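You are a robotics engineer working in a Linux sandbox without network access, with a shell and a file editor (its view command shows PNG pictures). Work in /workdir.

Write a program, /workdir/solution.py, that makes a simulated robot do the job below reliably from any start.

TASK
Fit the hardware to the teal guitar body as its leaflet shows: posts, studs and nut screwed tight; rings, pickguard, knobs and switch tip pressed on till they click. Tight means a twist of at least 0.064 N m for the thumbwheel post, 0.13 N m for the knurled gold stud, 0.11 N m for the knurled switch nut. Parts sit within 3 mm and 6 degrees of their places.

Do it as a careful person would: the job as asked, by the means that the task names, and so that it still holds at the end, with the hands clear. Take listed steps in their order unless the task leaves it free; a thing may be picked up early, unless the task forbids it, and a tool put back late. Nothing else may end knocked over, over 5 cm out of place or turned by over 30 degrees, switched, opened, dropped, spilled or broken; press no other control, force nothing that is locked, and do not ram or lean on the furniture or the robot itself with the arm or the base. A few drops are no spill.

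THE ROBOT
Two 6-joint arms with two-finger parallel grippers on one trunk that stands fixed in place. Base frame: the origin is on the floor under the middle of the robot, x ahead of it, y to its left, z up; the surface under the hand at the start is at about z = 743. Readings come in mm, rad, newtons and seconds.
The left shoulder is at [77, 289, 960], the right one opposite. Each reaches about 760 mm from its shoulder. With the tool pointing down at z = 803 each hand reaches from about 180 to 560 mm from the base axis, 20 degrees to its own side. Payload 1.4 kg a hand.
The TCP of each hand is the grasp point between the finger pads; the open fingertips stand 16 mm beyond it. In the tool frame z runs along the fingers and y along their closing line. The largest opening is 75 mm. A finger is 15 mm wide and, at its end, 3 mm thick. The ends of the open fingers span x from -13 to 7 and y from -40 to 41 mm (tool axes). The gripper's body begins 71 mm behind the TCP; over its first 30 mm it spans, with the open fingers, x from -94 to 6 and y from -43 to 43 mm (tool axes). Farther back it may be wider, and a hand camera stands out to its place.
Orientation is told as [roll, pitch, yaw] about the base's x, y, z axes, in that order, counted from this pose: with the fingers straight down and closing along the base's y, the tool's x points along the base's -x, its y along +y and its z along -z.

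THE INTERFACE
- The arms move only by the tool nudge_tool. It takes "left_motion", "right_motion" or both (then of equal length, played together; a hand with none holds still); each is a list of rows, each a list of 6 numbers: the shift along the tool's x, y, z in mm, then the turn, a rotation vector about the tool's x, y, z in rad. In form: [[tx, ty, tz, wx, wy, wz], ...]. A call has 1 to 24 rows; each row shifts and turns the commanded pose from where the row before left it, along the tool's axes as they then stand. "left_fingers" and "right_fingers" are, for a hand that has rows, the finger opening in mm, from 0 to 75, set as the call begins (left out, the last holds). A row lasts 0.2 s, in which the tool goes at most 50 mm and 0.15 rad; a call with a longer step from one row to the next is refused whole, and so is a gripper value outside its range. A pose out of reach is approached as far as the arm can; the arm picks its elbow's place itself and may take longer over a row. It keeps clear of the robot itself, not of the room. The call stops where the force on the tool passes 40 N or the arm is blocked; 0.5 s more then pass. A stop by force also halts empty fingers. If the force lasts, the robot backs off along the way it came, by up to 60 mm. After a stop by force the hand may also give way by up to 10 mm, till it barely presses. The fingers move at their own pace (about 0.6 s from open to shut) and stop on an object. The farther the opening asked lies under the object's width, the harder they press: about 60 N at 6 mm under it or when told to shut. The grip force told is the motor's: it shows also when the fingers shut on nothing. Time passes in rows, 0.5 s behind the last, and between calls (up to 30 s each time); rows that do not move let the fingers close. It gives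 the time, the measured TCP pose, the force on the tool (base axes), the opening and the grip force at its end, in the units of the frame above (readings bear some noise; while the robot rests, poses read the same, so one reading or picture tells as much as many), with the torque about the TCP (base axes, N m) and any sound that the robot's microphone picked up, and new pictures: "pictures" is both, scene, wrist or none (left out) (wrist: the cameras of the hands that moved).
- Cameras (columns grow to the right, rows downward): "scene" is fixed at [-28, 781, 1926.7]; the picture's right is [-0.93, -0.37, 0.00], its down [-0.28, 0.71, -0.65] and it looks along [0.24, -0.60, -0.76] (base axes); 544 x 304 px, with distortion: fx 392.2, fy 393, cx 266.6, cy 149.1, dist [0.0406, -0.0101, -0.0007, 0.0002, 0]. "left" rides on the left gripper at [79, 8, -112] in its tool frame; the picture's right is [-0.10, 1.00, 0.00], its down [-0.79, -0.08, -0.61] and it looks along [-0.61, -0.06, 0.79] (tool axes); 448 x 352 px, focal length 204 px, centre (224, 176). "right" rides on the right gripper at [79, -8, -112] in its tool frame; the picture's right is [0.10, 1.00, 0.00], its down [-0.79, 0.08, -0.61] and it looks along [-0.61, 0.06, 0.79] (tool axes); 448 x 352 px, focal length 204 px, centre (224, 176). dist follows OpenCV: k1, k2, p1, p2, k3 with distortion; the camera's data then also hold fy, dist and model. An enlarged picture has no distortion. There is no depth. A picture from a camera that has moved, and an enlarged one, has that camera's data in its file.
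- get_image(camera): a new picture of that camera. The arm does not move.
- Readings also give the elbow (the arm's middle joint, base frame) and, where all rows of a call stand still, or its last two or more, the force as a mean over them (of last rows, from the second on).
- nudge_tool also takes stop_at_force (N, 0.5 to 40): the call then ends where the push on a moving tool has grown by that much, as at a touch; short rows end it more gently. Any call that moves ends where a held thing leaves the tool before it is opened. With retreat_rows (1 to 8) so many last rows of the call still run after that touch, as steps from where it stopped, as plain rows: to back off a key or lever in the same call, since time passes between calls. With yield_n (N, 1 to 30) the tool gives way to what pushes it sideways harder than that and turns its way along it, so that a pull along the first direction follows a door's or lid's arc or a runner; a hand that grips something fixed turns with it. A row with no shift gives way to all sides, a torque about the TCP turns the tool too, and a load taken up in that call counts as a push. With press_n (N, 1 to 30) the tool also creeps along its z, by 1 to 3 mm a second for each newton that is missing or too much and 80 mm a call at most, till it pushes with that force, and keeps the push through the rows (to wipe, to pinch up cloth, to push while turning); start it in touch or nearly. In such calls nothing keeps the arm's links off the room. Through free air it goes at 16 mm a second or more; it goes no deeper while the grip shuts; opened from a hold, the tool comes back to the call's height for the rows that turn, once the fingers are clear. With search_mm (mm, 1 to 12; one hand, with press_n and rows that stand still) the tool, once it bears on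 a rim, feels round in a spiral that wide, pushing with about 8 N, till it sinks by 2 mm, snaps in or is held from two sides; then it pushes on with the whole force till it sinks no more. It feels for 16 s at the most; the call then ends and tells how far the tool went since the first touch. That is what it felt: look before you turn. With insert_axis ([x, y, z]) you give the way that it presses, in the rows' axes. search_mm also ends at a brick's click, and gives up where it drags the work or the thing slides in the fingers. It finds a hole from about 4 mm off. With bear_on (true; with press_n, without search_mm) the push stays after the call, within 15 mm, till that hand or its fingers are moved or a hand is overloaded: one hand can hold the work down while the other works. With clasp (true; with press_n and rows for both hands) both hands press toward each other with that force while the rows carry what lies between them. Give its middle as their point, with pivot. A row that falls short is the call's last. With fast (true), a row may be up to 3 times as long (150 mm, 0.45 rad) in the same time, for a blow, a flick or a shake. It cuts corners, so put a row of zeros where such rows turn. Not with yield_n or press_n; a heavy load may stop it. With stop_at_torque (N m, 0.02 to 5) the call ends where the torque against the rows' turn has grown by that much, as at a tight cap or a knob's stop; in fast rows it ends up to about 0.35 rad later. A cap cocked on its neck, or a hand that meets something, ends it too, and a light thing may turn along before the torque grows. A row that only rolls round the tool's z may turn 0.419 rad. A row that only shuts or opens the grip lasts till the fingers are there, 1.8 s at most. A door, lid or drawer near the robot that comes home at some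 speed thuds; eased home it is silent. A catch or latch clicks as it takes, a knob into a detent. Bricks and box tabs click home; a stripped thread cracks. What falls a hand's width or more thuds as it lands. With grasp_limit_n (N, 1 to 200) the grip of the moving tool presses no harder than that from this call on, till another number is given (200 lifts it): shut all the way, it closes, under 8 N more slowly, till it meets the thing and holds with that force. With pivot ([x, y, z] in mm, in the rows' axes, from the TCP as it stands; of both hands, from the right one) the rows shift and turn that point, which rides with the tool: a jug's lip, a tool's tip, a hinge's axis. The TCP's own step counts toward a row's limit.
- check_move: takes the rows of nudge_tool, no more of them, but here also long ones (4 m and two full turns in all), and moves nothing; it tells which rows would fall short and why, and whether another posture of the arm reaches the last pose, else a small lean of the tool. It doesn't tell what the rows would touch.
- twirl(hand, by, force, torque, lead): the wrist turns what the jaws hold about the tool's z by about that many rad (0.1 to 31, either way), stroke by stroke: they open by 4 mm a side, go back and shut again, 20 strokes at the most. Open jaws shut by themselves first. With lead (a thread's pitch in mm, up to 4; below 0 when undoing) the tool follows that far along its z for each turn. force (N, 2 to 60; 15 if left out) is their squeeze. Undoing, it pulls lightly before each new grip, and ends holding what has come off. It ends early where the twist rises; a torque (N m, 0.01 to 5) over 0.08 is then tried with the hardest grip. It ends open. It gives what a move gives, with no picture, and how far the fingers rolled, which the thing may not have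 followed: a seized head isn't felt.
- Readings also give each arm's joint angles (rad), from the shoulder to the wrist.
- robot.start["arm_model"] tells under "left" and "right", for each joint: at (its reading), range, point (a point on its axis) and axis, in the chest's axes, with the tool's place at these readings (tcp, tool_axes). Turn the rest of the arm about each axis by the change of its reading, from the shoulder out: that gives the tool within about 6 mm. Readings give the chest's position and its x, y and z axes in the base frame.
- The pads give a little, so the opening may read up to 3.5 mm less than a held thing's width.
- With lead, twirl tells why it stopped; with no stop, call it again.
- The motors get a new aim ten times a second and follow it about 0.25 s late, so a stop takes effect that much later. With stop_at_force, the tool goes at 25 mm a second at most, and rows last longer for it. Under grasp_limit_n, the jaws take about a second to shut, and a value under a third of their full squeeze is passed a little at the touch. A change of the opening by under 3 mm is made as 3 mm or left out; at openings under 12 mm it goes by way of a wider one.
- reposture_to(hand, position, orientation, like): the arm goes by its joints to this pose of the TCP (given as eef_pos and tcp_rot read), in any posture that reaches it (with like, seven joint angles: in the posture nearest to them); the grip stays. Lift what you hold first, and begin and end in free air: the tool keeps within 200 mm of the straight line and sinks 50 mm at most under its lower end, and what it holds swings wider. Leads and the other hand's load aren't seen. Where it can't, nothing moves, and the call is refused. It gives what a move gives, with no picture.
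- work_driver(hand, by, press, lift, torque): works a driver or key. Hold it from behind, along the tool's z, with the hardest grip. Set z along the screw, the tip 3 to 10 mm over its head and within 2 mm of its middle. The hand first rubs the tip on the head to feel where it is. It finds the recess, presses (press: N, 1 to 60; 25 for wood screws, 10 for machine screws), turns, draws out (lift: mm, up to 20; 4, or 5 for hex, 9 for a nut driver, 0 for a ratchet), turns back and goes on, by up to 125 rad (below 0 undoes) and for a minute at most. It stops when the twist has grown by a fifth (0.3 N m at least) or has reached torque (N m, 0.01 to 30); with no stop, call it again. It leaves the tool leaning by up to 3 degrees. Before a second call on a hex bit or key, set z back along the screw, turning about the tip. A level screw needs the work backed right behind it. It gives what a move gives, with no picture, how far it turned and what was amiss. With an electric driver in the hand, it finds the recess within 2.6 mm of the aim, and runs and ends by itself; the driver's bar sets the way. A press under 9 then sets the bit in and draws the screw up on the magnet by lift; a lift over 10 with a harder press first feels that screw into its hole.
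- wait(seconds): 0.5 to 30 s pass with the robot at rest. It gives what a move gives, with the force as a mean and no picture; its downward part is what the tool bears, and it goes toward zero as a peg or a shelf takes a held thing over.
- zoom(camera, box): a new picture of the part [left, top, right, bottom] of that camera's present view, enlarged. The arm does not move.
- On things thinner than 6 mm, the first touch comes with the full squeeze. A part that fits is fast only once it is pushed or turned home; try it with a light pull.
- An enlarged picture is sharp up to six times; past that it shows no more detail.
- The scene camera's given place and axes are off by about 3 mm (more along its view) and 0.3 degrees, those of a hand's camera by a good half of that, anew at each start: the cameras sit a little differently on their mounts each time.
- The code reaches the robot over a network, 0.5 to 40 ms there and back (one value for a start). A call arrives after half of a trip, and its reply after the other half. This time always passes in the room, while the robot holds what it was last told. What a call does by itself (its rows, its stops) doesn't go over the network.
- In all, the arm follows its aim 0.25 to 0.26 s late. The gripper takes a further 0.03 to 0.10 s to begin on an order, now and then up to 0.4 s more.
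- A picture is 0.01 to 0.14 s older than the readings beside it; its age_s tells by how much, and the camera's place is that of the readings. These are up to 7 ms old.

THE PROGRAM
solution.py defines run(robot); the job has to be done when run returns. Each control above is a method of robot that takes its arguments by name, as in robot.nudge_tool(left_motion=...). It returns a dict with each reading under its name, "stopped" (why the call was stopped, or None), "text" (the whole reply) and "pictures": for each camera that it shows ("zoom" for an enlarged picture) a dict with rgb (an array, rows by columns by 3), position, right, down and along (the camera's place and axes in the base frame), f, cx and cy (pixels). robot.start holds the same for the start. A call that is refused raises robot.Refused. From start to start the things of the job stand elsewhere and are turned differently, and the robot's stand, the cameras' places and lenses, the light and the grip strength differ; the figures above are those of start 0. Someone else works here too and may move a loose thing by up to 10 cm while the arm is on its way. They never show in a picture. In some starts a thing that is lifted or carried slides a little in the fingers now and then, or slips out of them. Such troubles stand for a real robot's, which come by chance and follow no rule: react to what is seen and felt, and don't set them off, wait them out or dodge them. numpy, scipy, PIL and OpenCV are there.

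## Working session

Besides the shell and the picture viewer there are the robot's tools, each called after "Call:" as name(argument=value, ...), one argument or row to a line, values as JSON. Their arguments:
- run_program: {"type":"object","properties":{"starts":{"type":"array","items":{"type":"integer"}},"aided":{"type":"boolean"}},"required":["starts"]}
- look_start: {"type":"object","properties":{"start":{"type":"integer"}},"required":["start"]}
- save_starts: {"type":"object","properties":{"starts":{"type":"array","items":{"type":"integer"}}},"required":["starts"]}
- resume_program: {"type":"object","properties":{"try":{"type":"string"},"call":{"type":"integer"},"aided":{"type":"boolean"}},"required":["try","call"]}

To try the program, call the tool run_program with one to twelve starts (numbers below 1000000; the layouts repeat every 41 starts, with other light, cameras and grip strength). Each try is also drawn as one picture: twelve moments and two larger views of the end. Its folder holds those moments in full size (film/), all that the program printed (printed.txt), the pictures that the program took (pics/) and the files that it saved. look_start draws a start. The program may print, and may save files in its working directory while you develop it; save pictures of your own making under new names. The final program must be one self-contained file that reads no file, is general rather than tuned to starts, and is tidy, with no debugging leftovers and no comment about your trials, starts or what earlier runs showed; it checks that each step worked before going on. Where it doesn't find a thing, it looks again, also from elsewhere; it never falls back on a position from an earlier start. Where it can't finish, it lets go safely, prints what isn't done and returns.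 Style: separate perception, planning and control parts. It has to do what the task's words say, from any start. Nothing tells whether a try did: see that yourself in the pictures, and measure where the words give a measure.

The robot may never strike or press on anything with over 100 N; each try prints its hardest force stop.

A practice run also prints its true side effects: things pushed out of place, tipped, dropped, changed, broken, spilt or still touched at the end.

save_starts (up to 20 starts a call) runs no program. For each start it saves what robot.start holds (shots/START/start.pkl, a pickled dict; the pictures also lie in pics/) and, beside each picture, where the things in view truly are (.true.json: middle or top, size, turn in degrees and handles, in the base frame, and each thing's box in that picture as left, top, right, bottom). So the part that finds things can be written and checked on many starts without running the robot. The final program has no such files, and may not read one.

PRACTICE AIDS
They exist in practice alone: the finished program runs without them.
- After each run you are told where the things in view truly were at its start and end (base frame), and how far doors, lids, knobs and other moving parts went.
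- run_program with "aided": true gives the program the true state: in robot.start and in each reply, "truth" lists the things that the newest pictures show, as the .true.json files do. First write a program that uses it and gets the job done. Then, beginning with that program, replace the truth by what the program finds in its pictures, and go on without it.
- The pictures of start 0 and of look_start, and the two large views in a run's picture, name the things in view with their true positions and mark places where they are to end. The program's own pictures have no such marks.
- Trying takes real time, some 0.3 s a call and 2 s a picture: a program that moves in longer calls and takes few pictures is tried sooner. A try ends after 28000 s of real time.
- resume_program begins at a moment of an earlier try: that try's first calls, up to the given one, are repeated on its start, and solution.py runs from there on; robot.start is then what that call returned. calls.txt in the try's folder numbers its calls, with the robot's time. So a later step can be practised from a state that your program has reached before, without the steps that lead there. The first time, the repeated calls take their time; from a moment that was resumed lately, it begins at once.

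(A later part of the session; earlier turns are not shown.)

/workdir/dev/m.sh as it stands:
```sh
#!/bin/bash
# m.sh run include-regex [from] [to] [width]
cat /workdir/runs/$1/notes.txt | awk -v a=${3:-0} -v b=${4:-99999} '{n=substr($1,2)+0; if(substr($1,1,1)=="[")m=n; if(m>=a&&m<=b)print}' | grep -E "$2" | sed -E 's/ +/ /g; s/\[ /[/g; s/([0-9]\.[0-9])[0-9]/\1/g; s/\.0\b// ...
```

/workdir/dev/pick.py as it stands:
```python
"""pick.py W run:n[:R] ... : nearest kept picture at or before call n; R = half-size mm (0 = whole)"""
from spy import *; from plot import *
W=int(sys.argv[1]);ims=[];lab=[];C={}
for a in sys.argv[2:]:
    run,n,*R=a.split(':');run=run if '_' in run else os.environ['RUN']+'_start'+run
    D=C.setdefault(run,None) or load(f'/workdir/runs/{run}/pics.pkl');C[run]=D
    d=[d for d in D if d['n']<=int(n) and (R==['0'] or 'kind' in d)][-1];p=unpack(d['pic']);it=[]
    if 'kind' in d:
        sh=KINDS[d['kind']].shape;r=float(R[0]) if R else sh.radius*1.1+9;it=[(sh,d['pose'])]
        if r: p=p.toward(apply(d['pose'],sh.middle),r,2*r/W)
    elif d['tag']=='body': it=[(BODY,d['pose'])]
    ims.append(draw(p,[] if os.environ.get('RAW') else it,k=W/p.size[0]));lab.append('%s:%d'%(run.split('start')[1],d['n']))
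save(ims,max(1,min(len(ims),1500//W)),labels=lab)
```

```bash
cd /workdir; cat src/45_closeup.py src/80_skills.py
```

```text
# =====================================================================================================
# PERCEPTION 5: close looks with a hand's camera
# =====================================================================================================

def find_again(bench, part, picture, reach):
    """The best fit of a part that may be reach (mm) from where it is thought to be."""
    kind, far, screens = part.kind, reach > 6, bench.around(part, part.middle)
    guesses = variations(kind, part.pose, (0.06,) * far)
    find = locate(kind, guesses, picture, Palette(picture), reach, (4, 0.05) if far else (1.5, 0.03), screens)
    return best_attitude(find, picture, bench.level_at(find.middle), screens) if far and not part.fast else find


def adopt(part, find, least):
    """Give a part the pose of a find: spun as it was where that cannot be seen, and upright unless it clearly leans."""
    kind, pose = part.kind, find.pose
    say('  part', 'sup', find.support, 'hue', find.hue, 'merit', find.merit, 'moved', find.middle - part.middle, 'lean', lean(find.pose), 'z', find.pose[2, 3])  #D
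    if max(find.merit, 0.78 * find.form * (lean(pose) < 2.5 or find.hue > 0.3)) < least:
        raise Lost(f"the {kind.name} is not where it was")
    if lean(pose) * kind.shape.radius < 1.0:
        pose = turn_about(find.middle, swing(pose[:3, 2], Z)) @ pose
    spin = heading(inverse(pose) @ part.pose)
    part.pose = pose @ turn(Z * (spin - wrap(spin, 2 * np.pi / kind.folds) if kind.folds else spin))


def sight_part(arm, bench, part, reach, least=0.45):
    picture = arm.picture_of(part.corners, reach + 8)
    find = find_again(bench, part, picture, reach)
    keep('part', picture, kind=part.kind.name, pose=find.pose, guess=part.pose, tool=arm.tool, reach=reach)  #D
    adopt(part, find, least)


def sight_grip(arm, loose=0.5, screens=()):
    """Measure how the held part sits in the fingers, where it may have slid or turned; return the picture."""
    kind = arm.held.kind
    if arm.empty:
        raise Lost(f"the {kind.name} has slipped out of the fingers")
    picture, tool = arm.picture_of(apply(arm.tool @ arm.grip, kind.shape.corners), 7), arm.tool
    axes = np.kron(np.eye(2), tool[:3, :3])
    prior = axes @ np.diag((loose * np.array([1, 0.6, 1, 0.015, 0.05, 0.015])) ** -2) @ axes.T
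    per_mm = picture.f / 145
    reaches = [round(reach * per_mm) for reach in (3, 1.6, 0.9) if reach < 2 * loose] + [4, 3]
    sighting = fit(kind.shape, tool @ arm.grip, [picture], screens, prior, reaches)
    if sighting.support < 0.75:
        pairs = [pair for pair in product(np.arange(-4, 5) * 0.12, repeat=2) if 0 in pair or sighting.support < 0.5]
        guesses = [tool @ turn_about(PAD, Y * droop) @ turn_about(PAD, arm.grip[:3, 2] * spin) @ arm.grip for droop, spin in pairs]
        slid = locate(kind, guesses, picture, Palette(picture), 9, prior * (loose / 4) ** 2, screens, 3)
        slid = fit(kind.shape, slid.pose, [picture], screens, prior, reaches)
        say('  slid?', sighting.support, slid.support)  #D
        if slid.support > sighting.support + 0.08:
            sighting = slid
    say('  grip', 'sup', sighting.support, 'change', six(inverse(arm.grip) @ inverse(tool) @ sighting.pose), 'y', apply(inverse(tool) @ sighting.pose, kind.shape.middle))  #D
    keep('grip', picture, kind=kind.name, pose=sighting.pose, guess=tool @ arm.grip, tool=tool)  #D
    if sighting.support < 0.25:
        raise Trouble(f"it is not clear how the {kind.name} sits in the fingers")
    arm.grip, arm.held.pose = inverse(tool) @ sighting.pose, sighting.pose
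    return picture


def sight_body(arm, bench, place, loose, close=(), screens=()):
    """Measure the body's pose round a place on it."""
    picture = arm.picture_of(apply(bench.body, [place]), 75)
    guess = bench.body
    if loose > 2:
        guess = EdgeField(picture, 150 / picture.f).slide(bench.guitar, guess, screens, 3 * loose)[1]
    level = turn_about(apply(guess, place), swing(guess[:3, 2], Z)) @ guess
    sighting = fit(bench.guitar, guess, [picture], screens, (loose, (0.006, 0.006, 0.02)), (9, 5, 3), level, place)
    if close:
        sighting = fit(bench.guitar, sighting.pose, [picture, *close], screens, (loose, (0.006, 0.006, 0.02)), (3,), level, place)
    say('  body', 'sup', sighting.support, 'moved', apply(sighting.pose, place) - apply(bench.body, place), np.degrees(rotvec(sighting.pose @ inverse(level))))  #D
    keep('body', picture, pose=sighting.pose, guess=guess, tool=arm.tool)  #D
    if sighting.support < 0.35:
        raise Trouble("the body is not where it was")
    bench.move_body(sighting.pose)


def sight_seated(arm, bench, part, seat, loose):
    """Look at a part that was let go in its seat; it is on the seat's axis unless the picture clearly tells otherwise."""
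    kind = part.kind
    picture = arm.picture_of(part.corners, 5 * loose + 8)
    sight_body(arm, bench, origin(seat), loose, [picture], part.solids)
    home = bench.body @ seat
    highest = np.clip((inverse(home) @ part.pose)[2, 3], kind.rest, kind.entries[0] - 3) + 4
    guesses = [home @ shift(Z * height) for height in np.arange(0, highest, 1.5)]
    find = locate(kind, guesses, picture, Palette(picture), 0, ((0.5, 0.5, 1.5), 0.02), bench.around(part, part.middle), 2)
    say('  seated', find.support, six(inverse(bench.body @ seat) @ find.pose))  #D
    if find.support < 0.6 and not part.fast:
        astray = find_again(bench, part, picture, 5 * loose)
        find = astray if astray.support > find.support + 0.2 else find
    keep('seated', picture, kind=kind.name, pose=find.pose, guess=part.pose, tool=arm.tool, home=bench.body @ seat)  #D
    adopt(part, find, 0.3 if part.fast else 0.4)
# =====================================================================================================
# CONTROL 3: taking, placing, pressing and screwing
# =====================================================================================================

WRIST_DRAG = 0.2     # N m that the wrist's friction may add to the torque that it tells
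PAD_GIVE = 2.0       # mm by which the opening reads less than what is held
PRESSES = (16, 23, 29, 33)
RUB_RADIUS, RUB_TURNS = 3.5, 3
SWEEP_WEIGHTS = np.diag([0.6, 0.6, 0.8, 20, 20, 15])


class Hand:
    """What one arm can do with one part."""

    def __init__(self, robot, arm, part):
        self.robot, self.arm, self.bench, self.part, self.kind = robot, arm, robot.bench, part, part.kind

    # ---- taking and letting go

    def depth(self, grasp):
        """How far the fingers reach below the part's top in a grasp."""
        return self.part.corners[:, 2].max() - apply(self.part.pose @ grasp, FINGERTIP)[:, 2].min()

    def above(self, grasp, height):
        return within_reach(self.arm, self.part.pose @ grasp, height)

    def rise(self, height, speed=8):
        self.arm.glide(within_reach(self.arm, self.arm.tool, height), speed)

    def lift(self, height):
        """Raise the held part, unless it turns out to be fast on the body."""
        arm, start = self.arm, self.arm.tool
        self.rise(height, 5)
        say(' lifted', height, arm.tool[2, 3] - start[2, 3], arm.force)  #D
        if arm.force[2] < -9 or (arm.force[2] < -5 and arm.tool[2, 3] < start[2, 3] + height - 7):
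            arm.glide(start, 4, free=False)
            self.part.fast = True
            raise Trouble(f"the {self.kind.name} does not come free")

    def approach(self, grasp, width):
        """Look at the part from over a grasp, with the fingers out of the way if there is room for that."""
        pose = self.above(grasp, self.depth(grasp) + 36)
        roomy = self.bench.relief(self.part).clearance(apply(pose, finger_points(75)), 24) > 0
        try:
            self.robot.travel(self.arm, pose, 75 if roomy else width + 2 * PICK_GAP)
            sight_part(self.arm, self.bench, self.part, 18)
        except Trouble:
            self.part.misses.append(grasp)
            raise

    def straddle(self, grasp, opening):
        """Lower the open fingers round the part."""
        arm = self.arm
        for height, tolerances in ((self.depth(grasp) + 6, (2, 2, 4)), (0, (1.3, 1.3, 0.8))):
            weights = np.diag(1 / np.r_[tolerances, 0.04, 0.04, 0.03 if self.kind.folds else 0.1])
            arm.glide(self.above(grasp, height + 1), 7, opening=opening if height else None)
            for _ in range(3):
                arm.settle(self.above(grasp, height), PAD, weights, 5)
                sight_part(arm, self.bench, self.part, 5)
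                say(' take', height, arm.miss(self.above(grasp, height), PAD)[:3], arm.force)  #D
                miss = length(weights @ arm.miss(self.above(grasp, height), PAD))
                if miss < 1.4:
                    break
            if miss > np.clip(1.25 * self.depth(grasp) - 1.5, 4, 6):
                raise Trouble(f"the fingers do not get round the {self.kind.name}")

    def shut(self, narrowest, widest):
        """Shut the fingers; tell whether they hold something of about the right width."""
        arm = self.arm
        arm.play([arm.aim], 0)
        say(' closed', arm.opening, narrowest, widest, arm.force)  #D
        arm.width = arm.opening + PAD_GIVE
        return narrowest < arm.width < widest

    def seize(self, grasp, width):
        arm = self.arm
        thin = self.depth(grasp) < 4
        self.part.misses.append(grasp)
        self.straddle(inverse(self.part.pose) @ self.above(grasp, 2 * thin), width + 2 * PICK_GAP)
        if thin:
            arm.push(self.above(grasp, 0), PAD, 4)
        if not self.shut(0.45 * width + 1, width + 6):
            raise Lost(f"the fingers missed the {self.kind.name}")
        self.part.misses, self.part.snags = [], []
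        arm.held, arm.grip = self.part, inverse(arm.tool) @ self.part.pose
        arm.grip = shift(-Y * apply(arm.grip @ grasp, PAD)[1]) @ arm.grip

    def take(self, grasp, width):
        self.seize(grasp, width)
        self.lift(16)
        sight_grip(self.arm, 1.0)

    def let_go(self):
        """Open the fingers and draw them up along their pads, so that neither scoops the part up."""
        arm = self.arm
        self.part.pose, arm.held = arm.tool @ arm.grip, None
        gap = finger_room(shift(Z) @ arm.tool, arm.width, self.bench.beside(self.part))
        clear = within_reach(arm, arm.tool @ shift(-35 * Y * arm.tool[2, 1]), 35)
        arm.glide(clear, 8, opening=arm.width + 2 * max(gap, RELEASE_GAP), fingers_first=True)

    def fall(self):
        """How the held part's foot shifts, per rad, when the shoulder alone lowers it."""
        arm = self.arm
        return jacobian_at(arm.base, arm.angles, origin(arm.tool @ arm.grip))[:3] @ SHOULDER

    def lower(self, depth):
        self.arm.step(SHOULDER * depth / -self.fall()[2], False, 4)

    def put_down(self, target):
        arm = self.arm
        target = handiest(arm, target, self.bench.relief(self.part), fitting=False)
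        self.robot.travel(arm, within_reach(arm, target @ inverse(arm.grip), 20))
        sight_grip(arm, 1.0)
        arm.glide(within_reach(arm, target @ inverse(arm.grip), 7), 6)
        self.lower(17)
        say(' down', six(inverse(target) @ arm.tool @ arm.grip), (arm.aim - arm.links) * 1e3, arm.lead_at(arm.motors)[1] * 1e3)  #D
        arm.relax()
        self.let_go()
        sight_part(arm, self.bench, self.part, 10)

    def plan_drag(self):
        cost, start, way = best_drag(self.bench, self.arm, self.part)
        if np.isinf(cost):
            raise Trouble(f"the hands have no way to move the {self.kind.name}")
        return start, way

    def draw_nearer(self):
        """Slide a part that cannot well be gripped where it lies along the table with the shut fingertips; tell which way."""
        arm, part = self.arm, self.part
        self.approach(self.plan_drag()[0], 0)
        start, way = self.plan_drag()
        arm.play([arm.aim], 0)
        self.robot.travel(arm, self.above(start, self.depth(start) + 14))
        sight_part(arm, self.bench, part, 8)
        arm.glide(self.above(start, 0), 5)
        low = self.above(start, -11)
        arm.follow(np.vstack([arm.line(arm.tool, low, 3), arm.line(low, shift(way) @ low, 5)]), free=False)
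        keep('drag', arm.picture_of(part.corners, 40), kind=self.kind.name, pose=shift(way * .7) @ part.pose)  #D
        part.pose = shift(0.7 * way) @ part.pose
        part.misses.clear()
        self.rise(40)
        return way

    # ---- fitting; a seat is the fitted part's pose in the body's frame

    def offset(self, seat):
        """The part's pose in its seat's frame."""
        return inverse(self.bench.body @ seat) @ (self.part.pose if self.arm.held is None else self.arm.tool @ self.arm.grip)

    def look(self, seat, loose=1.0):
        """Measure the part's offset from its seat."""
        arm, bench, part = self.arm, self.bench, self.part
        if arm.held is None:
            sight_seated(arm, bench, part, seat, loose)
        else:
            picture = sight_grip(arm, min(loose / 2, 1), bench.around(part, origin(arm.tool)))
            sight_body(arm, bench, origin(seat), loose, [picture], part.solids)
        say(' at', six(self.offset(seat)), 'F', arm.force, 'open', arm.opening)  #D
        return self.offset(seat)

    def over(self, seat, height):
        """The tool's pose with the held part so high over its seat."""
        return self.bench.body @ seat @ shift(Z * height) @ inverse(self.arm.grip)

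    def bring(self, seat):
        """Carry the part over its seat; return the seat, turned as suits the hand."""
        body = self.bench.body
        seat = inverse(body) @ handiest(self.arm, body @ seat, self.bench.relief(self.part), fitting=True)
        self.robot.travel(self.arm, within_reach(self.arm, self.over(seat, self.kind.entries[0]), 12))
        self.look(seat, 4)
        return seat

    def aim(self, seat, level, height=2.6):
        """Hold the part so high over a level that the shoulder alone would lower it onto its seat's axis there."""
        arm, kind = self.arm, self.kind
        tolerance = 0.35 if kind in HUMBUCKERS else 1.5 if level > 20 else 0.5
        drift = self.fall() / -self.fall()[2]
        weights = np.diag([1 / tolerance, 1 / tolerance, 1.4 / height, 40, 40, 0.8 * kind.shape.radius / tolerance if kind.folds else 4])
        weights[:2, 2] = drift[:2] / tolerance
        for _ in range(3):
            pose = shift(-drift * height) @ self.over(seat, level)
            if length(weights @ arm.miss(pose, origin(arm.grip))) < 1.25:
                break
            arm.settle(pose, origin(arm.grip), weights, 6)
            if self.is_past(seat, level):
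                break

    def rub(self, seat, level):
        """Lead the held part round in a spiral while it bears lightly on a level, for it to drop in."""
        shares = np.linspace(0, 1, 23)[1:]
        radii = RUB_RADIUS * np.interp(shares, (0, 0.8, 1), (0.2, 1, 0.1))
        spiral = [shift(apply(turn(Z * 2 * np.pi * RUB_TURNS * share), X * radius)) for share, radius in zip(shares, radii)]
        self.arm.follow(self.arm.through(spiral @ self.over(seat, min(level, self.offset(seat)[2, 3]) - 2.5)), free=False)

    def is_past(self, seat, level):
        """Whether the held part has got by a level over its seat."""
        place = origin(self.look(seat))
        way = level - self.kind.rest
        return place[2] < level - min(4 if self.kind.clicks else 1.8, way / 2) and length(place[:2]) < (5 if way > 3 else 1.5)

    def enter(self, seat, level):
        """Lower the held part past a level over its seat at which it meets the body."""
        arm = self.arm
        for _ in range(5):
            arm.glide(self.over(seat, level + 3.5), 5)
            self.look(seat)
            self.aim(seat, level)
            self.lower(arm.tool[2, 3] - self.over(seat, level - 7)[2, 3])
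            for rubs in range(3):
                if rubs:
                    self.rub(seat, level)
                if self.is_past(seat, level):
                    return
                say(' MISSED')  #D
            arm.relax(2)
            self.lift(6)
        raise Trouble(f"the {self.kind.name} does not go in")

    def press(self, seat, force):
        """Push the held part down and ease off again; tell how high over its seat it is then."""
        arm = self.arm
        with suppress(Stopped):
            arm.push(self.over(seat, self.offset(seat)[2, 3]), origin(arm.grip), force)
        say(' pressed', force, arm.force, arm.sounds, six(inverse(self.bench.body @ seat) @ arm.tool @ arm.grip))  #D
        arm.relax(4)
        return self.look(seat)[2, 3]

    def insert(self, seat):
        """Lead the held part down to where it rests in its seat; one that clicks is pressed home."""
        arm, kind = self.arm, self.kind
        arm.sounds.clear()
        for level in kind.entries:
            self.enter(seat, level)
        arm.glide(self.over(seat, kind.rest), 4, free=False)
        self.look(seat)
        for force in (4, 7, 10):
            if self.press(seat, force) < kind.rest + 2.5:
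                break
        if self.offset(seat)[2, 3] > kind.caught and not arm.clicked:
            raise Trouble(f"the {kind.name} sticks on its way down")
        for force in PRESSES:
            if kind.clicks and not arm.clicked:
                self.press(seat, force)
        if kind.clicks and not arm.clicked:
            raise Trouble(f"the {kind.name} does not click")

    # ---- screwing

    def stroke(self, sweep, start, end, sink=0.0, pace=0.14, **options):
        """Turn the hand about the part's axis, from one yaw to another."""
        shares = np.linspace(0, 1, int(abs(end - start) / pace) + 2)[1:]
        self.arm.follow(self.arm.through([sweep.pose(start + share * (end - start), -share * sink) for share in shares]), **options)

    def holds_against(self, sweep, torque):
        """Twist the gripped part a little farther; tell whether it stands the torque."""
        for yaw in sweep.yaw - np.arange(1, 11) * 0.025:
            self.stroke(sweep, yaw, yaw, rest=0, free=False)
            say('  twist', (self.arm.aim - self.arm.motors)[5] * 1e3, sweep.yaw, self.arm.moment, self.arm.force)  #D
            if self.arm.moment[2] > torque:
                return True
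        return False

    def take_hold(self, sweep):
        """Shut the fingers on the part at the beginning of a sweep, unless they would catch something else."""
        arm = self.arm
        if arm.settle(sweep.pose(sweep.first), PAD, SWEEP_WEIGHTS, 5) > 2:
            return False
        if self.shut(sweep.width - 2.5, sweep.width + 1.5):
            return True
        arm.play([arm.aim], sweep.opening)
        return False

    def turn_once(self, sweep):
        """Turn the gripped part through a sweep; tell whether it stood the torque from the start."""
        torque = self.kind.torque + WRIST_DRAG
        try:
            self.stroke(sweep, sweep.first, sweep.last, 0.8, rest=0, free=False, stop_at_torque=torque)
        except Stopped:
            say('  stopped', sweep.yaw, sweep.first, sweep.last)  #D
            return sweep.first - sweep.yaw < 0.35 and self.holds_against(sweep, torque)
        return False

    def reach_round(self, seat, sweep):
        """Lower the open fingers round a part in its thread, at the beginning of a sweep."""
        arm = self.arm
        self.robot.travel(arm, sweep.pose(sweep.first, 22), sweep.opening + 10)
        sweep.rise = max(sweep.rise, 0.7 * self.look(seat, 4)[2, 3])
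        for height in (9, 0.5):
            arm.glide(sweep.pose(sweep.first, height), 6, opening=sweep.opening)
            arm.settle(sweep.pose(sweep.first, height), PAD, SWEEP_WEIGHTS, 5)
            self.look(seat)

    def swing_back(self, sweep):
        self.stroke(sweep, sweep.yaw, sweep.first, pace=0.28, opening=sweep.opening, fingers_first=True, fast=True)

    def slacken(self, seat, sweep):
        """Turn the part back by a few strokes."""
        sweep.first, sweep.last = sweep.last, sweep.first
        self.reach_round(seat, sweep)
        for _ in range(3):
            if self.take_hold(sweep):
                self.stroke(sweep, sweep.first, sweep.last, rest=0, free=False)
                self.swing_back(sweep)
        self.rise(20)

    def screw(self, seat, sweep):
        """Turn the part in, stroke by stroke, till a fresh grip cannot turn it or it sinks under a sweep that is high."""
        arm, lowest = self.arm, sweep.rise
        self.reach_round(seat, sweep)
        turned, unseen, holds, slips = 0.0, 0.0, 0, 0
        while turned < 70 and slips < 5:
            sweep.rise = max(lowest, 0.7 * self.offset(seat)[2, 3])
            if lowest and self.offset(seat)[2, 3] < lowest - 1.2:
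                return self.rise(20)
            if not self.take_hold(sweep):
                slips += 1
                self.look(seat)
                continue
            if self.turn_once(sweep):
                holds += 1
                arm.relax()
                if self.look(seat)[2, 3] < 1.6 or holds == 3:
                    arm.grip = inverse(arm.tool) @ self.part.pose
                    return self.let_go()
            angle = max(sweep.first - sweep.yaw, 0.3)
            turned, unseen, slips = turned + angle, unseen + angle, 0
            say(' stroke', turned, sweep.first, sweep.last, sweep.opening, arm.moment, arm.force, arm.opening)  #D
            self.swing_back(sweep)
            if unseen > 3.5:
                unseen = 0.0
                self.look(seat)
        raise Trouble(f"the {self.kind.name} does not get tight")
```

```bash
cd /workdir; cat src/60_arm.py; cd dev; ./m.sh 037_start13 'plan|TROUBLE|=====|REFUSED|>>|drag' 0 700 230 | head -c 7000
```

```text
# =====================================================================================================
# CONTROL 1: one arm with soft, sticky joints, and its camera
# =====================================================================================================

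LAG = np.array([(-4.3, -10, -10, -7, -7.5, -7.5),        # rad by which a motor trails its aim, either way
                (4.3, 7.5, 7, 7, 7.5, 7.5)]) * 1e-3
PLAY = np.array([2.7, 1.2, 0.8, 1.0, 1.4, 0.5]) * 1e-3   # rad by which a link trails its motor
SCATTER = np.array([1.8, 4, 5, 4, 2.5, 2.5]) * 1e-3      # rad by which a joint that moves misses its mark
SHOULDER, ELBOW = np.eye(6)[1:3]
ROW_LIMITS = np.array([49, 0.148])                       # mm and rad
VIEW = np.array([448, 352])


class Stopped(Trouble):
    """The robot ended a motion early."""


def fewest_joints(jacobian, error):
    """Turns that undo an error with as few joints as will do, since each that moves adds its own scatter."""
    options = []
    for used in (np.arange(1, 64)[:, None] >> np.arange(6)) & 1:
        part = jacobian * used
        step = np.linalg.solve(part.T @ part + 20 * np.eye(6), part.T @ error)
        options.append((16 * length(part @ step - error) ** 2 + length(part * SCATTER) ** 2, step))
    return min(options, key=lambda option: option[0])[1]


class Arm:
    def __init__(self, robot, side):
        self.robot, self.side, self.sign = robot, side, 1 if side == "left" else -1
        self.base = np.array([60.0, 300.0 * self.sign, 959.9])
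        self.mount, self.f = camera_mount(self.sign), robot.start["pictures"][side]["f"]
        self.errors = np.zeros(12)
        self.motors, self.slack = None, np.zeros(6)
        self.trim = np.zeros((2, 6))    # by which the motors are found to trail more than usual
        self.sounds = []
        self.held, self.grip, self.width = None, None, 0.0    # the part in the fingers, its pose and width there
        self.absorb(robot.start)
        self.aim, self.adrift = self.motors.copy(), True
        self.usual_offset = self.offset_of(robot.start["pictures"][side])

    # ---- readings

    def absorb(self, reply):
        def read(name):
            return np.array(reply[f"{self.side}_{name}"], float)

        q, sign = read("joint angles"), self.sign
        motors = np.array([-sign * q[0], q[1], q[3], q[4], sign * (q[5] - np.pi / 2), sign * q[6]])
        roll, pitch, yaw = read("tcp_rot")
        by_pose = backward(self.base, shift(read("eef_pos")) @ turn(Z * yaw) @ turn(Y * pitch) @ turn(X * roll) @ DOWN)
        if np.abs(by_pose - motors).max() < 0.008:
            motors = (motors + by_pose) / 2
        if self.motors is not None:
            self.slack = np.clip(self.slack - (motors - self.motors), -PLAY, PLAY)
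        self.motors, self.opening, self.moment = motors, float(read("opening")), read("moment")
        self.force = read("mean force" if f"{self.side}_mean force" in reply else "contact_force")
        self.sounds += [str(value) for name, value in reply.items() if "sound" in name or "heard" in name]
        return reply

    @property
    def links(self):
        return self.motors + self.slack

    @property
    def angles(self):
        return self.links + self.errors[:6] + self.errors[6:12] * (self.links - USUAL_ANGLES)

    @property
    def tool(self):
        return forward(self.base, self.angles)

    @property
    def clicked(self):
        return any("snap" in sound or "click" in sound for sound in self.sounds)

    @property
    def empty(self):
        return self.opening < 0.6 * self.width - 1.6

    def as_read(self, angles):
        return USUAL_ANGLES + (angles - self.errors[:6] - USUAL_ANGLES) / (1 + self.errors[6:12])

    # ---- pictures

    def finder(self, tool=None):
        """A blank picture with the whole view's geometry."""
        return Picture(np.zeros((*VIEW[::-1], 0)), self.f, VIEW / 2, (self.tool if tool is None else tool) @ self.mount)

    def offset_of(self, shot):
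        return shot["position"] - origin(forward(self.base, self.motors) @ camera_mount(self.sign))

    def shoot(self, middle, zoom):
        half = VIEW / zoom / 2
        middle = np.clip(middle, half, VIEW - half)
        if zoom > 1.05:
            return self.robot.zoom(camera=self.side, box=np.r_[middle - half, middle + half].tolist())["pictures"]["zoom"]
        return self.robot.get_image(camera=self.side)["pictures"][self.side]

    def picture(self, middle=VIEW / 2, zoom=1.0):
        """Take a picture; if its camera's place shows that the arm has crept on since it was read, read it again."""
        shot = self.shoot(middle, zoom)
        if length(self.offset_of(shot) - self.usual_offset) > 0.9:
            say('  crept', self.offset_of(shot) - self.usual_offset)  #D
            self.absorb(self.robot.wait(seconds=0.5))
            shot = self.shoot(middle, zoom)
        self.usual_offset += (self.offset_of(shot) - self.usual_offset) / 4
        return Picture(shot["rgb"], shot["f"], (shot["cx"], shot["cy"]), self.tool @ self.mount,
                       hand_solids(self.tool, self.opening))

    def picture_of(self, points, margin):
        """The closest picture that shows the points with so many mm around them."""
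        finder = self.finder()
        pixels = np.clip(finder.project(points), 0, VIEW)
        extent = np.ptp(pixels, axis=0) + 2 * margin * self.f / max(np.median(finder.depth(points)), 50)
        return self.picture((pixels.min(0) + pixels.max(0)) / 2, np.clip((VIEW / extent).min(), 1, 6))

    def panorama(self, zoom=4):
        """The half of the view that the hand leaves free, pieced together from enlarged pictures."""
        tiles = [self.picture(VIEW * (column + 0.5, row + 0.5) / zoom, zoom * 0.99)
                 for row in range((zoom + 1) // 2) for column in range(zoom)]
        return pieced_together(self.picture(), tiles)

    # ---- motion

    def synchronise(self):
        """Give the robot an absolute aim, since rows only ever move it by differences."""
        pose = forward(self.base, self.aim)
        orientation = Rotation.from_matrix((pose @ DOWN)[:3, :3]).as_euler("xyz").tolist()
        try:
            reply = self.robot.reposture_to(hand=self.side, position=origin(pose).tolist(), orientation=orientation)
        except self.robot.Refused:
            return
        self.adrift = bool(self.absorb(reply)["stopped"])

    def rows(self, aims):
        poses = forward(self.base, np.vstack([self.aim, aims]))
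        steps = np.linalg.inv(poses[:-1]) @ poses[1:]
        return np.c_[steps[:, :3, 3], Rotation.from_matrix(steps[:, :3, :3]).as_rotvec()]

    def play(self, aims, opening=None, **options):
        """Send aims for the motors, a fifth of a second each."""
        aims = np.clip(aims, RANGES[:, 0] + 0.004, RANGES[:, 1] - 0.004)
        longest = ROW_LIMITS * (3 if options.get("fast") else 1)
        while (sizes := np.linalg.norm(self.rows(aims).reshape(-1, 2, 3), axis=2) / longest).max() > 1:
            aims = np.vstack([np.linspace(a, b, int(size) + 2)[1:] for a, b, size in zip([self.aim, *aims], aims, sizes.max(1))])
        if opening is not None:
            options[f"{self.side}_fingers"] = float(np.clip(opening, 0, 75))
        for part in np.array_split(aims, -(-len(aims) // 24)):
            try:
                reply = self.absorb(self.robot.nudge_tool(**{f"{self.side}_motion": self.rows(part).tolist()}, **options))
            except self.robot.Refused as refusal:
                raise Trouble(f"the {self.side} arm refuses: {refusal}") from refusal
            self.aim = part[-1]
            failure = reply["stopped"] or next((name for name in reply if "out of reach" in name), None)
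            if failure:
                self.aim, self.adrift = self.motors.copy(), True
                if not reply["stopped"]:
                    self.synchronise()
                raise Stopped(f"the {self.side} arm: {failure}")

    def lead_at(self, angles):
        """How far below or above the links the aims must lie to move them; the shoulder's share grows with its load."""
        out = length((origin(joint_frames(self.base, angles)[4]) - self.base)[:2])
        return LAG * (1 + SHOULDER * np.interp(out, (280, 420, 490), (0, 0.6, 1.1))) + np.outer([-1, 1], PLAY) + self.trim

    def learn(self, ways, wanted):
        """Take note of how far the joints that were led down (-1) or up (1) fell short."""
        short = np.clip(wanted - self.links, LAG[0], LAG[1])
        self.trim = np.clip(self.trim + 0.25 * short * (ways == [[-1], [1]]), 0.8 * LAG[0], -0.8 * LAG[0])

    def follow(self, path, opening=None, rest=1, free=True, fingers_first=False, **options):
        """Move through true joint angles, with aims that lead by as much as friction and play take up."""
        path = self.as_read(np.asarray(path))
        limits, lead, aims = self.lead_at(path[-1]), self.aim - self.links, []
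        for angles, step in zip(path, np.diff(np.vstack([self.links, path]), axis=0)):
            lead = np.clip(np.clip(lead, *limits) + step * np.ptp(limits, axis=0) / 0.001, *limits)
            aims.append(angles + lead)
        self.play([self.aim] * fingers_first + aims + aims[-1:] * rest, opening, **options)
        if free and rest:
            self.learn(np.select(lead == limits, (-1, 1), 0), path[-1])

    def step(self, turns, free=True, rows=1, **options):
        """Turn some joints a little, while the aims of the others rest in the middle of their friction."""
        limits, wanted, before = self.lead_at(self.motors), self.links + turns, self.motors
        aim = wanted + np.select([turns < 0, turns > 0], limits, limits.mean(0) - self.slack)
        self.play(np.linspace(aim - turns, aim, rows + 1)[1:], **options)
        if free:
            self.learn(np.sign(turns), wanted + np.sign(turns) * SCATTER * (np.abs(self.motors - before) < 0.0008))

    def relax(self, rows=1, **options):
        """Bring all aims to where the joints neither push nor move, and would sooner sink than rise."""
        neutral = self.motors + self.lead_at(self.motors).mean(0) + 0.002 * (SHOULDER + ELBOW)
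        self.play(np.linspace(self.aim, neutral, rows + 1)[1:], **options)

    def miss(self, pose, point):
        """The shift of a point on the tool, and the turn, that are still lacking to a pose."""
        return np.r_[apply(pose, point) - apply(self.tool, point), rotvec(pose @ inverse(self.tool))]

    def settle(self, pose, point, weights, tries):
        """Close in on a pose till the weighted miss is under 1; tell how large it is in the end."""
        trim = self.trim
        for _ in range(tries):
            error = weights @ self.miss(pose, point)
            say('   settle', _, self.miss(pose, point) * [1, 1, 1, 57, 57, 57], length(error))  #D
            if length(error) < 1:
                break
            self.step(fewest_joints(weights @ jacobian_at(self.base, self.angles, apply(self.tool, point)), error))
        error = weights @ self.miss(pose, point)
        if error[2] < -1.5:    # held up by something, which tells nothing of the friction
            self.trim = trim
        return length(error)

    def through(self, poses):
        """The angles for a row of poses, of which all but the last may be left out if they are out of reach."""
        path = backward(self.base, np.array(poses))
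        reached = leeway(self.as_read(path)) > -0.02
        if not reached[-1] or reached.mean() < 0.7:
            raise Trouble(f"a pose is out of the {self.side} arm's reach")
        return path[reached]

    def line(self, start, end, speed):
        """Angles along a straight line that is eased in and out; speed is in mm a row."""
        span = max(length(origin(end) - origin(start)), 150 * length(rotvec(end @ inverse(start))))
        return self.through([blend(start, end, share) for share in eased(span / speed)])

    def glide(self, pose, speed=12.0, **options):
        self.follow(self.line(self.tool, pose, speed), **options)

    def push(self, pose, point, force):
        """Aim so far beyond a pose that the joints' springs press a point of the tool down with a force (N)."""
        angles = self.through([pose])[0]
        beyond = give(self.base, angles, apply(pose, point), force)
        aim = self.as_read(angles) + beyond + np.clip(beyond, *self.lead_at(angles))
        self.play(np.vstack([np.linspace(self.aim, aim, 7)[1:], aim, aim]))
[128 116s] ===== 2 tailpiece
[128 116s] plan tailpiece n 115 total 8.2 pick 2.4 put 1.5 left w 17.2 tilt 0.6 0.6 side 0 0 lean 0 0 from [591.5 189.1 739.1] to 97 [550. 162. 740.1] mins [2 inf]
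[133 153s] plan tailpiece n 115 total 8.2 pick 2.4 put 1.5 left w 17.2 tilt 0.6 0.6 side -0 0 lean 0 0 from [592.3 186.3 740.5] to 97 [550. 162. 740.1] mins [2 inf]
[152 177s] plan tailpiece n 1 total 0 pick 0 put 0 left w 17.2 tilt 0 -0 side 0 0 lean 0 0 from [546.1 163.6 739.5] to 0 [373.3 16 785.1 ] mins [0 inf]
[156 186s] plan tailpiece n 1 total 0 pick 0 put 0 left w 17.2 tilt 0 -0 side 0 0 lean 0 0 from [546.1 163.7 740.5] to 0 [373.3 16 785.1 ] mins [0 inf]
[197 215s] ===== 3 gold stud
[197 215s] plan gold stud n 1 total 2.8 pick 1.6 put 1.2 left w 19.2 tilt -0.4 -0.3 side 0 -0 lean 0 0 from [188.5 190.1 737.2] to 0 [331.2 17.5 775] mins [1.4 2.7]
[200 220s] plan gold stud n 1 total 3.1 pick 1.8 put 1.2 left w 19.2 tilt -0.3 -0.3 side 0 -0 lean 0 0 from [187.1 190.8 738.5] to 0 [331.2 17.5 775] mins [1.5 3]
[202 222s] TROUBLE the gold stud is not where it was [('set_in', 92), ('fetch', 178), ('take', 89), ('seize', 79), ('straddle', 59), ('sight_part', 29), ('adopt', 18)]
[218 247s] plan gold stud n 1 total 9 pick 7.7 put 1.2 left w 19.2 tilt -0.3 -0.3 side 0 -0 lean 0 0 from [186.8 190.2 738.3] to 0 [332.3 17.2 775.8] mins [7.2 8]
[219 251s] >> nudge_tool {'left hand out of reach, approached as far as the arm can': "row 16 (row 16: the arm would meet the robot's body; short by 26 mm and 0 rad)"}
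[220 251s] TROUBLE the left arm: left hand out of reach, approached as far as the arm can [('set_in', 92), ('fetch', 173), ('approach', 198), ('approach', 45), ('travel', 16), ('move', 30), ('follow', 179), ('play', 160)]
[234 274s] plan gold stud n 1 total 12.2 pick 10.4 put 1.7 left w 19.2 tilt -0.4 -0.4 side 0 -0 lean 0 0 from [187 189.9 738.4] to 0 [332 16.9 775.9] mins [10.1 13.6]
[235 278s] >> nudge_tool {'left hand out of reach, approached as far as the arm can': "row 17 (row 17: the arm would meet the robot's body; short by 17 mm and 0 rad)"}
[236 279s] TROUBLE the left arm: left hand out of reach, approached as far as the arm can [('set_in', 92), ('fetch', 173), ('approach', 198), ('approach', 45), ('travel', 16), ('move', 30), ('follow', 179), ('play', 160)]
[250 301s] plan gold stud n 1 total 0 pick 0 put 0 left w 19.2 tilt -0 -0 side 0 0 lean 0 0 from [495.9 357.2 738.6] to 0 [331.6 17.5 775.8] mins [0. inf]
[253 306s] plan gold stud n 1 total 0 pick 0 put 0 left w 19.2 tilt -0 -0 side -0 0 lean 0 0 from [495.3 357 740.2] to 0 [331.6 17.5 775.8] mins [0. inf]
[256 310s] plan gold stud n 1 total 0 pick 0 put 0 left w 19.2 tilt -0 -0 side 0 0 lean 0 0 from [495.1 356.5 739.7] to 0 [331.6 17.5 775.8] mins [0. inf]
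[300 341s] plan gold stud n 1 total 17.9 pick 15.3 put 2.6 left w 19.2 tilt -0.4 -0.4 side 0 0 lean 0 0 from [186.3 190.6 738.6 ] to 0 [413.6 15.2 775.2] mins [15 15.9]
[301 344s] >> nudge_tool {'left hand out of reach, approached as far as the arm can': "row 12 (row 12: the arm would meet the robot's body; short by 28 mm and 0 rad)"}
[302 345s] TROUBLE the left arm: left hand out of reach, approached as far as the arm can [('fit_part', 117), ('set_in', 92), ('fetch', 173), ('approach', 198), ('approach', 45), ('travel', 16), ('move', 30), ('follow', 179), ('pl
[316 367s] plan gold stud n 1 total 21.9 pick 18.4 put 3.5 left w 19.2 tilt -0.5 -0.5 side 0 0 lean 0 0 from [186.5 190.3 738.7] to 0 [414 15.3 776. ] mins [18.3 21.9]
[317 372s] >> nudge_tool {'left hand out of reach, approached as far as the arm can': "row 17 (row 17: the arm would meet the robot's body; short by 17 mm and 0 rad)"}
[318 372s] TROUBLE the left arm: left hand out of reach, approached as far as the arm can [('fit_part', 117), ('set_in', 92), ('fetch', 173), ('approach', 198), ('approach', 45), ('travel', 16), ('move', 30), ('follow', 179), ('pl
[332 394s] plan gold stud n 1 total 26.1 pick 23.4 put 2.6 left w 19.2 tilt -0.4 -0.4 side 0 0 lean 0 0 from [186.6 190.2 738.3] to 0 [413.5 15.5 775.6] mins [23.2 24]
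[333 398s] >> nudge_tool {'left hand out of reach, approached as far as the arm can': "row 15 (row 15: the arm would meet the robot's body; short by 33 mm and 0 rad)"}
[334 399s] TROUBLE the left arm: left hand out of reach, approached as far as the arm can [('fit_part', 117), ('set_in', 92), ('fetch', 173), ('approach', 198), ('approach', 45), ('travel', 16), ('move', 30), ('follow', 179), ('pl
[348 422s] plan gold stud n 1 total 30.1 pick 26.6 put 3.5 left w 19.2 tilt -0.5 -0.5 side 0 0 lean 0 0 from [186.5 190.3 738.2] to 0 [413.8 15.2 775.8] mins [26.5 30.1 ]
[349 426s] >> nudge_tool {'left hand out of reach, approached as far as the arm can': "row 17 (row 17: the arm would meet the robot's body; short by 16 mm and 0 rad)"}
[350 426s] TROUBLE the left arm: left hand out of reach, approached as far as the arm can [('fit_part', 117), ('set_in', 92), ('fetch', 173), ('approach', 198), ('approach', 45), ('travel', 16), ('move', 30), ('follow', 179), ('pl
[364 449s] plan gold stud n 1 total 33.9 pick 31.9 put 2 left w 19.2 tilt -0.3 -0.3 side 0 0 lean 0 0 from [186.9 190.1 738.4] to 0 [413.7 15.2 775.9] mins [31 32.2]
[367 454s] plan gold stud n 1 total 33.9 pick 31.9 put 2 left w 19.2 tilt -0.3 -0.3 side -0 0 lean 0 0 from [186.9 190.9 739] to 0 [413.7 15.2 775.9] mins [31 32.2]
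[372 458s] TROUBLE the gold stud is not where it was [('fit_part', 117), ('set_in', 92), ('fetch', 178), ('take', 89), ('seize', 79), ('straddle', 59), ('sight_part', 29), ('adopt', 18)]
[388 483s] plan gold stud n 1 total 38 pick 35.3 put 2.6 left w 19.2 tilt -0.4 -0.4 side 0 0 lean 0 0 from [186.6 190.4 738.5] to 0 [413.9 15.3 775.8] mins [35.1 35.9]
[389 487s] >> nudge_tool {'left hand out of reach, approached as far as the arm can': "row 15 (row 15: the arm would meet the robot's body; short by 32 mm and 0 rad)"}
[390 488s] TROUBLE the left arm: left hand out of reach, approached as far as the arm can [('fit_part', 117), ('set_in', 92), ('fetch', 173), ('approach', 198), ('approach', 45), ('travel', 16), ('move', 30), ('follow', 179), ('pl
[404 510s] plan gold stud n 1 total 42 pick 38.5 put 3.5 left w 19.2 tilt -0.5 -0.5 side 0 0 lean 0 0 from [186.1 190.3 738.6] to 0 [413.6 15.4 776] mins [38.4 42]
[405 514s] >> nudge_tool {'left hand out of reach, approached as far as the arm can': "row 17 (row 17: the arm would meet the robot's body; short by 18 mm and 0 rad)"}
[406 515s] TROUBLE the left arm: left hand out of reach, approached as far as the arm can [('fit_part', 117), ('set_in', 92), ('fetch', 173), ('approach', 198), ('approach', 45), ('travel', 16), ('move', 30), ('follow', 179), ('pl
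[420 537s] plan gold stud n 1 total 46.2 pick 43.5 put 2.6 left w 19.2 tilt -0.4 -0.4 side 0 0 lean 0 0 from [186.6 190.1 738.7] to 0 [413.9 15.2 775.7] mins [43.2 44.1]
[421 541s] >> nudge_tool {'left hand out of reach, approached as far as the arm can': "row 15 (row 15: the arm would meet the robot's body; short by 
```

```bash
cd /workdir/dev; cat ../src/15_kinematics.py; cat d104.py; ./m.sh 037_start13 '.' 197 203 170 | head -c 2000; RUN=037 python pick.py 480 13:200:0 13:202:0 13:372:0
```

```text
# =====================================================================================================
# KINEMATICS: six angles (azimuth, shoulder, elbow, wrist pitch, wrist yaw, roll), alike for both arms
# =====================================================================================================

LINKS = np.array([(0, 0, 0), (20, 0, 0), (0, 0, 264), (-60, 0, 245), (0, 0, 73.9), (0, 0, 0), (44, 0, 166.5)])
AXES = np.array([Z, Y, Y, Y, -X, -Z])
RANGES = np.array([(-2.5, 2.5), (-1.535, 2.059), (0.25, 3.054), (-1.535, 1.535), (-1.535, 1.535), (-2.059, 2.059)])
USUAL_ANGLES = np.array([0, 0.7, 1.5, 0.9, 0, 0])
STIFFNESS = np.array([80, 80, 80, 10, 10, 10]) * 1e3     # N mm / rad
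DOWN = np.diag([-1.0, 1.0, -1.0, 1.0])


def joint_frames(base, angles):
    """The frames of the six joints and of the tool, for one set of angles or an array of them."""
    angles = np.asarray(angles, float)
    frame, frames = shift(base), []
    for k, axis in enumerate(AXES):
        cross = np.zeros((4, 4))
        cross[:3, :3] = np.cross(np.eye(3), axis)
        angle = angles[..., k, None, None]
        frame = frame @ shift(LINKS[k]) @ (np.eye(4) + np.sin(angle) * cross + (1 - np.cos(angle)) * (cross @ cross))
        frames.append(frame)
    return frames + [frame @ shift(LINKS[-1])]


def forward(base, angles):
    return joint_frames(base, angles)[-1]


def jacobian_at(base, angles, point):
    """How a point that rides on the tool shifts, and how the tool turns, with each joint."""
    frames = np.stack(joint_frames(base, angles)[:-1], -3)
    axes = np.einsum("...kij,kj->...ki", frames[..., :3, :3], AXES)
    return np.concatenate([np.cross(axes, point[..., None, :] - frames[..., :3, 3]), axes], -1).swapaxes(-1, -2)


def give(base, angles, point, force):
    """How far the joints must be aimed beyond their angles for their springs to press a point down with a force (N)."""
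    return -force * jacobian_at(base, angles, point)[..., 2, :] / STIFFNESS


def backward(base, tools):
    """The angles for one tool pose or an array of them, elbow up; not numbers where it is too far."""
    wrist = tools[..., :3, 3] - tools[..., :3, :3] @ LINKS[-1] - base
    azimuth = np.arctan2(wrist[..., 1], wrist[..., 0])
    out = np.stack([np.cos(azimuth), np.sin(azimuth), 0 * azimuth], -1)
    side = np.einsum("...i,...ij->...j", np.cross(Z, out), tools[..., :3, :3])
    pitch = np.arctan2((out * tools[..., :3, 2]).sum(-1), tools[..., 2, 2]) % (2 * np.pi)
    far = (out * wrist).sum(-1) - LINKS[1, 0] - LINKS[4, 2] * np.sin(pitch)
    high = wrist[..., 2] - LINKS[4, 2] * np.cos(pitch)
    upper, fore = length(LINKS[2]), length(LINKS[3])
    with np.errstate(invalid="ignore"):
        bend = np.arccos((far ** 2 + high ** 2 - upper ** 2 - fore ** 2) / (2 * upper * fore))
    shoulder = np.arctan2(far, high) - np.arctan2(fore * np.sin(bend), upper + fore * np.cos(bend))
    elbow = bend - np.arctan2(LINKS[3, 0], LINKS[3, 2])
    return np.stack([azimuth, shoulder, elbow, pitch - shoulder - elbow, np.arcsin(np.clip(side[..., 2], -1, 1)),
                     np.arctan2(-side[..., 0], side[..., 1])], -1)


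def leeway(angles):
    """How far the angles are from the nearest joint limit; negative beyond it."""
    return np.nan_to_num(np.minimum(angles - RANGES[:, 0], RANGES[:, 1] - angles).min(-1), nan=-1.0)


def hand_pose(point, yaw=0.0, tilt=0.0):
    """Fingers down with the camera behind them; tilt swings the fingers away from the camera's side."""
    return shift(point) @ turn(Z * yaw) @ turn(-Y * tilt) @ DOWN
from d83 import *
def state(run,n):
    k=max(m for m in (int(re.findall(r'state_(\d+)',f)[0]) for f in glob.glob(f'/workdir/runs/{run}/state_*.pkl')) if m<=n)
    F=restore(None,run,k)
    for p in F.bench.parts: p.__dict__.setdefault('snags',[])
    return F,load(f'/workdir/runs/{run}/pics.pkl')
def plan(run,n,i):
    F,P=state(run,n);k,seat=STEPS[i];d=[d for d in P if d['n']<=n and d['tag']=='part' and d['kind']==k.name][-1]
    p=part_for(F.bench,d);p.pose=d['pose'];t=time.time();m=next_move(F.bench,F.robot.arms,p,F.bench.body@seat)
    if m is None: best_drag(F.bench,nearest_of(F.robot.arms,p.middle),p)
    print(round(time.time()-t),'s')
def again(run,n,name,least=.7):
    F,P=state(run,n);d=[d for d in P if d['n']<=n and d['tag']=='again'][-1];b=F.bench
    g=[e for e in P if e['n']<=n and e['tag']=='part' and e['kind']==name][-1]
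    p=part_for(b,g);p.pose=None;b.move_body(d['G']);b.take_stock([unpack(d['pic'])],least,True);print(d['n'],None if p.pose is None else (p.middle,lean(p.pose)))
if __name__=='__main__':
    again('035_start14',1246,'silver humbucker');again('035_start14',1256,'silver humbucker',.6)
    plan('035_start3',1296,10);plan('035_start3',1407,10);plan('035_start17',1654,17);plan('035_start17',1604,17);plan('035_start13',421,3)
[197 215s] body sup 0.9 moved [-0.5 0.3 -0.1] [0.1 0 -0]
[197 215s] seated 0.8 [0 -0.2 0.7 -0.4 -0.4 0. ]
[197 215s] part sup 0.8 hue 1 merit 0.8 moved [-0 0 0.3] lean 0 z 784.9
[197 215s] at [0. -0.2 0.7 0 -0.1 0. ] F [0.9 1.4 -0.6] open 35.1
[197 215s] CHECKPOINT done 2 197
[197 215s] ===== 3 gold stud
[197 215s] plan gold stud n 1 total 2.8 pick 1.6 put 1.2 left w 19.2 tilt -0.4 -0.3 side 0 -0 lean 0 0 from [188.5 190.1 737.2] to 0 [331.2 17.5 775] mins [1.4 2.7]
[200 220s] attitude [(0.1, 0.9, 26), (0, 0.8, 25), (1.2, 0.3, -13), (1.7, 0.2, -27), (3.1, 0.2, -23)]
[200 220s] part sup 0.8 hue 0.7 merit 0.8 moved [-1.5 0.6 1.2] lean 0 z 738.5
[200 220s] plan gold stud n 1 total 3.1 pick 1.8 put 1.2 left w 19.2 tilt -0.3 -0.3 side 0 -0 lean 0 0 from [187.1 190.8 738.5] to 0 [331.2 17.5 775] mins [1.5 3]
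[201 222s] settle 0 [-0 0.1 -1.9 0.2 0.3 -0.1] 0.5
[202 222s] part sup 0.2 hue 0.9 merit 0.2 moved [3.2 -0.6 1.2] lean 0 z 739.8
[202 222s] TROUBLE the gold stud is not where it was [('set_in', 92), ('fetch', 178), ('take', 89), ('seize', 79), ('straddle', 59), ('sight_part', 29), ('adopt', 18)]
```

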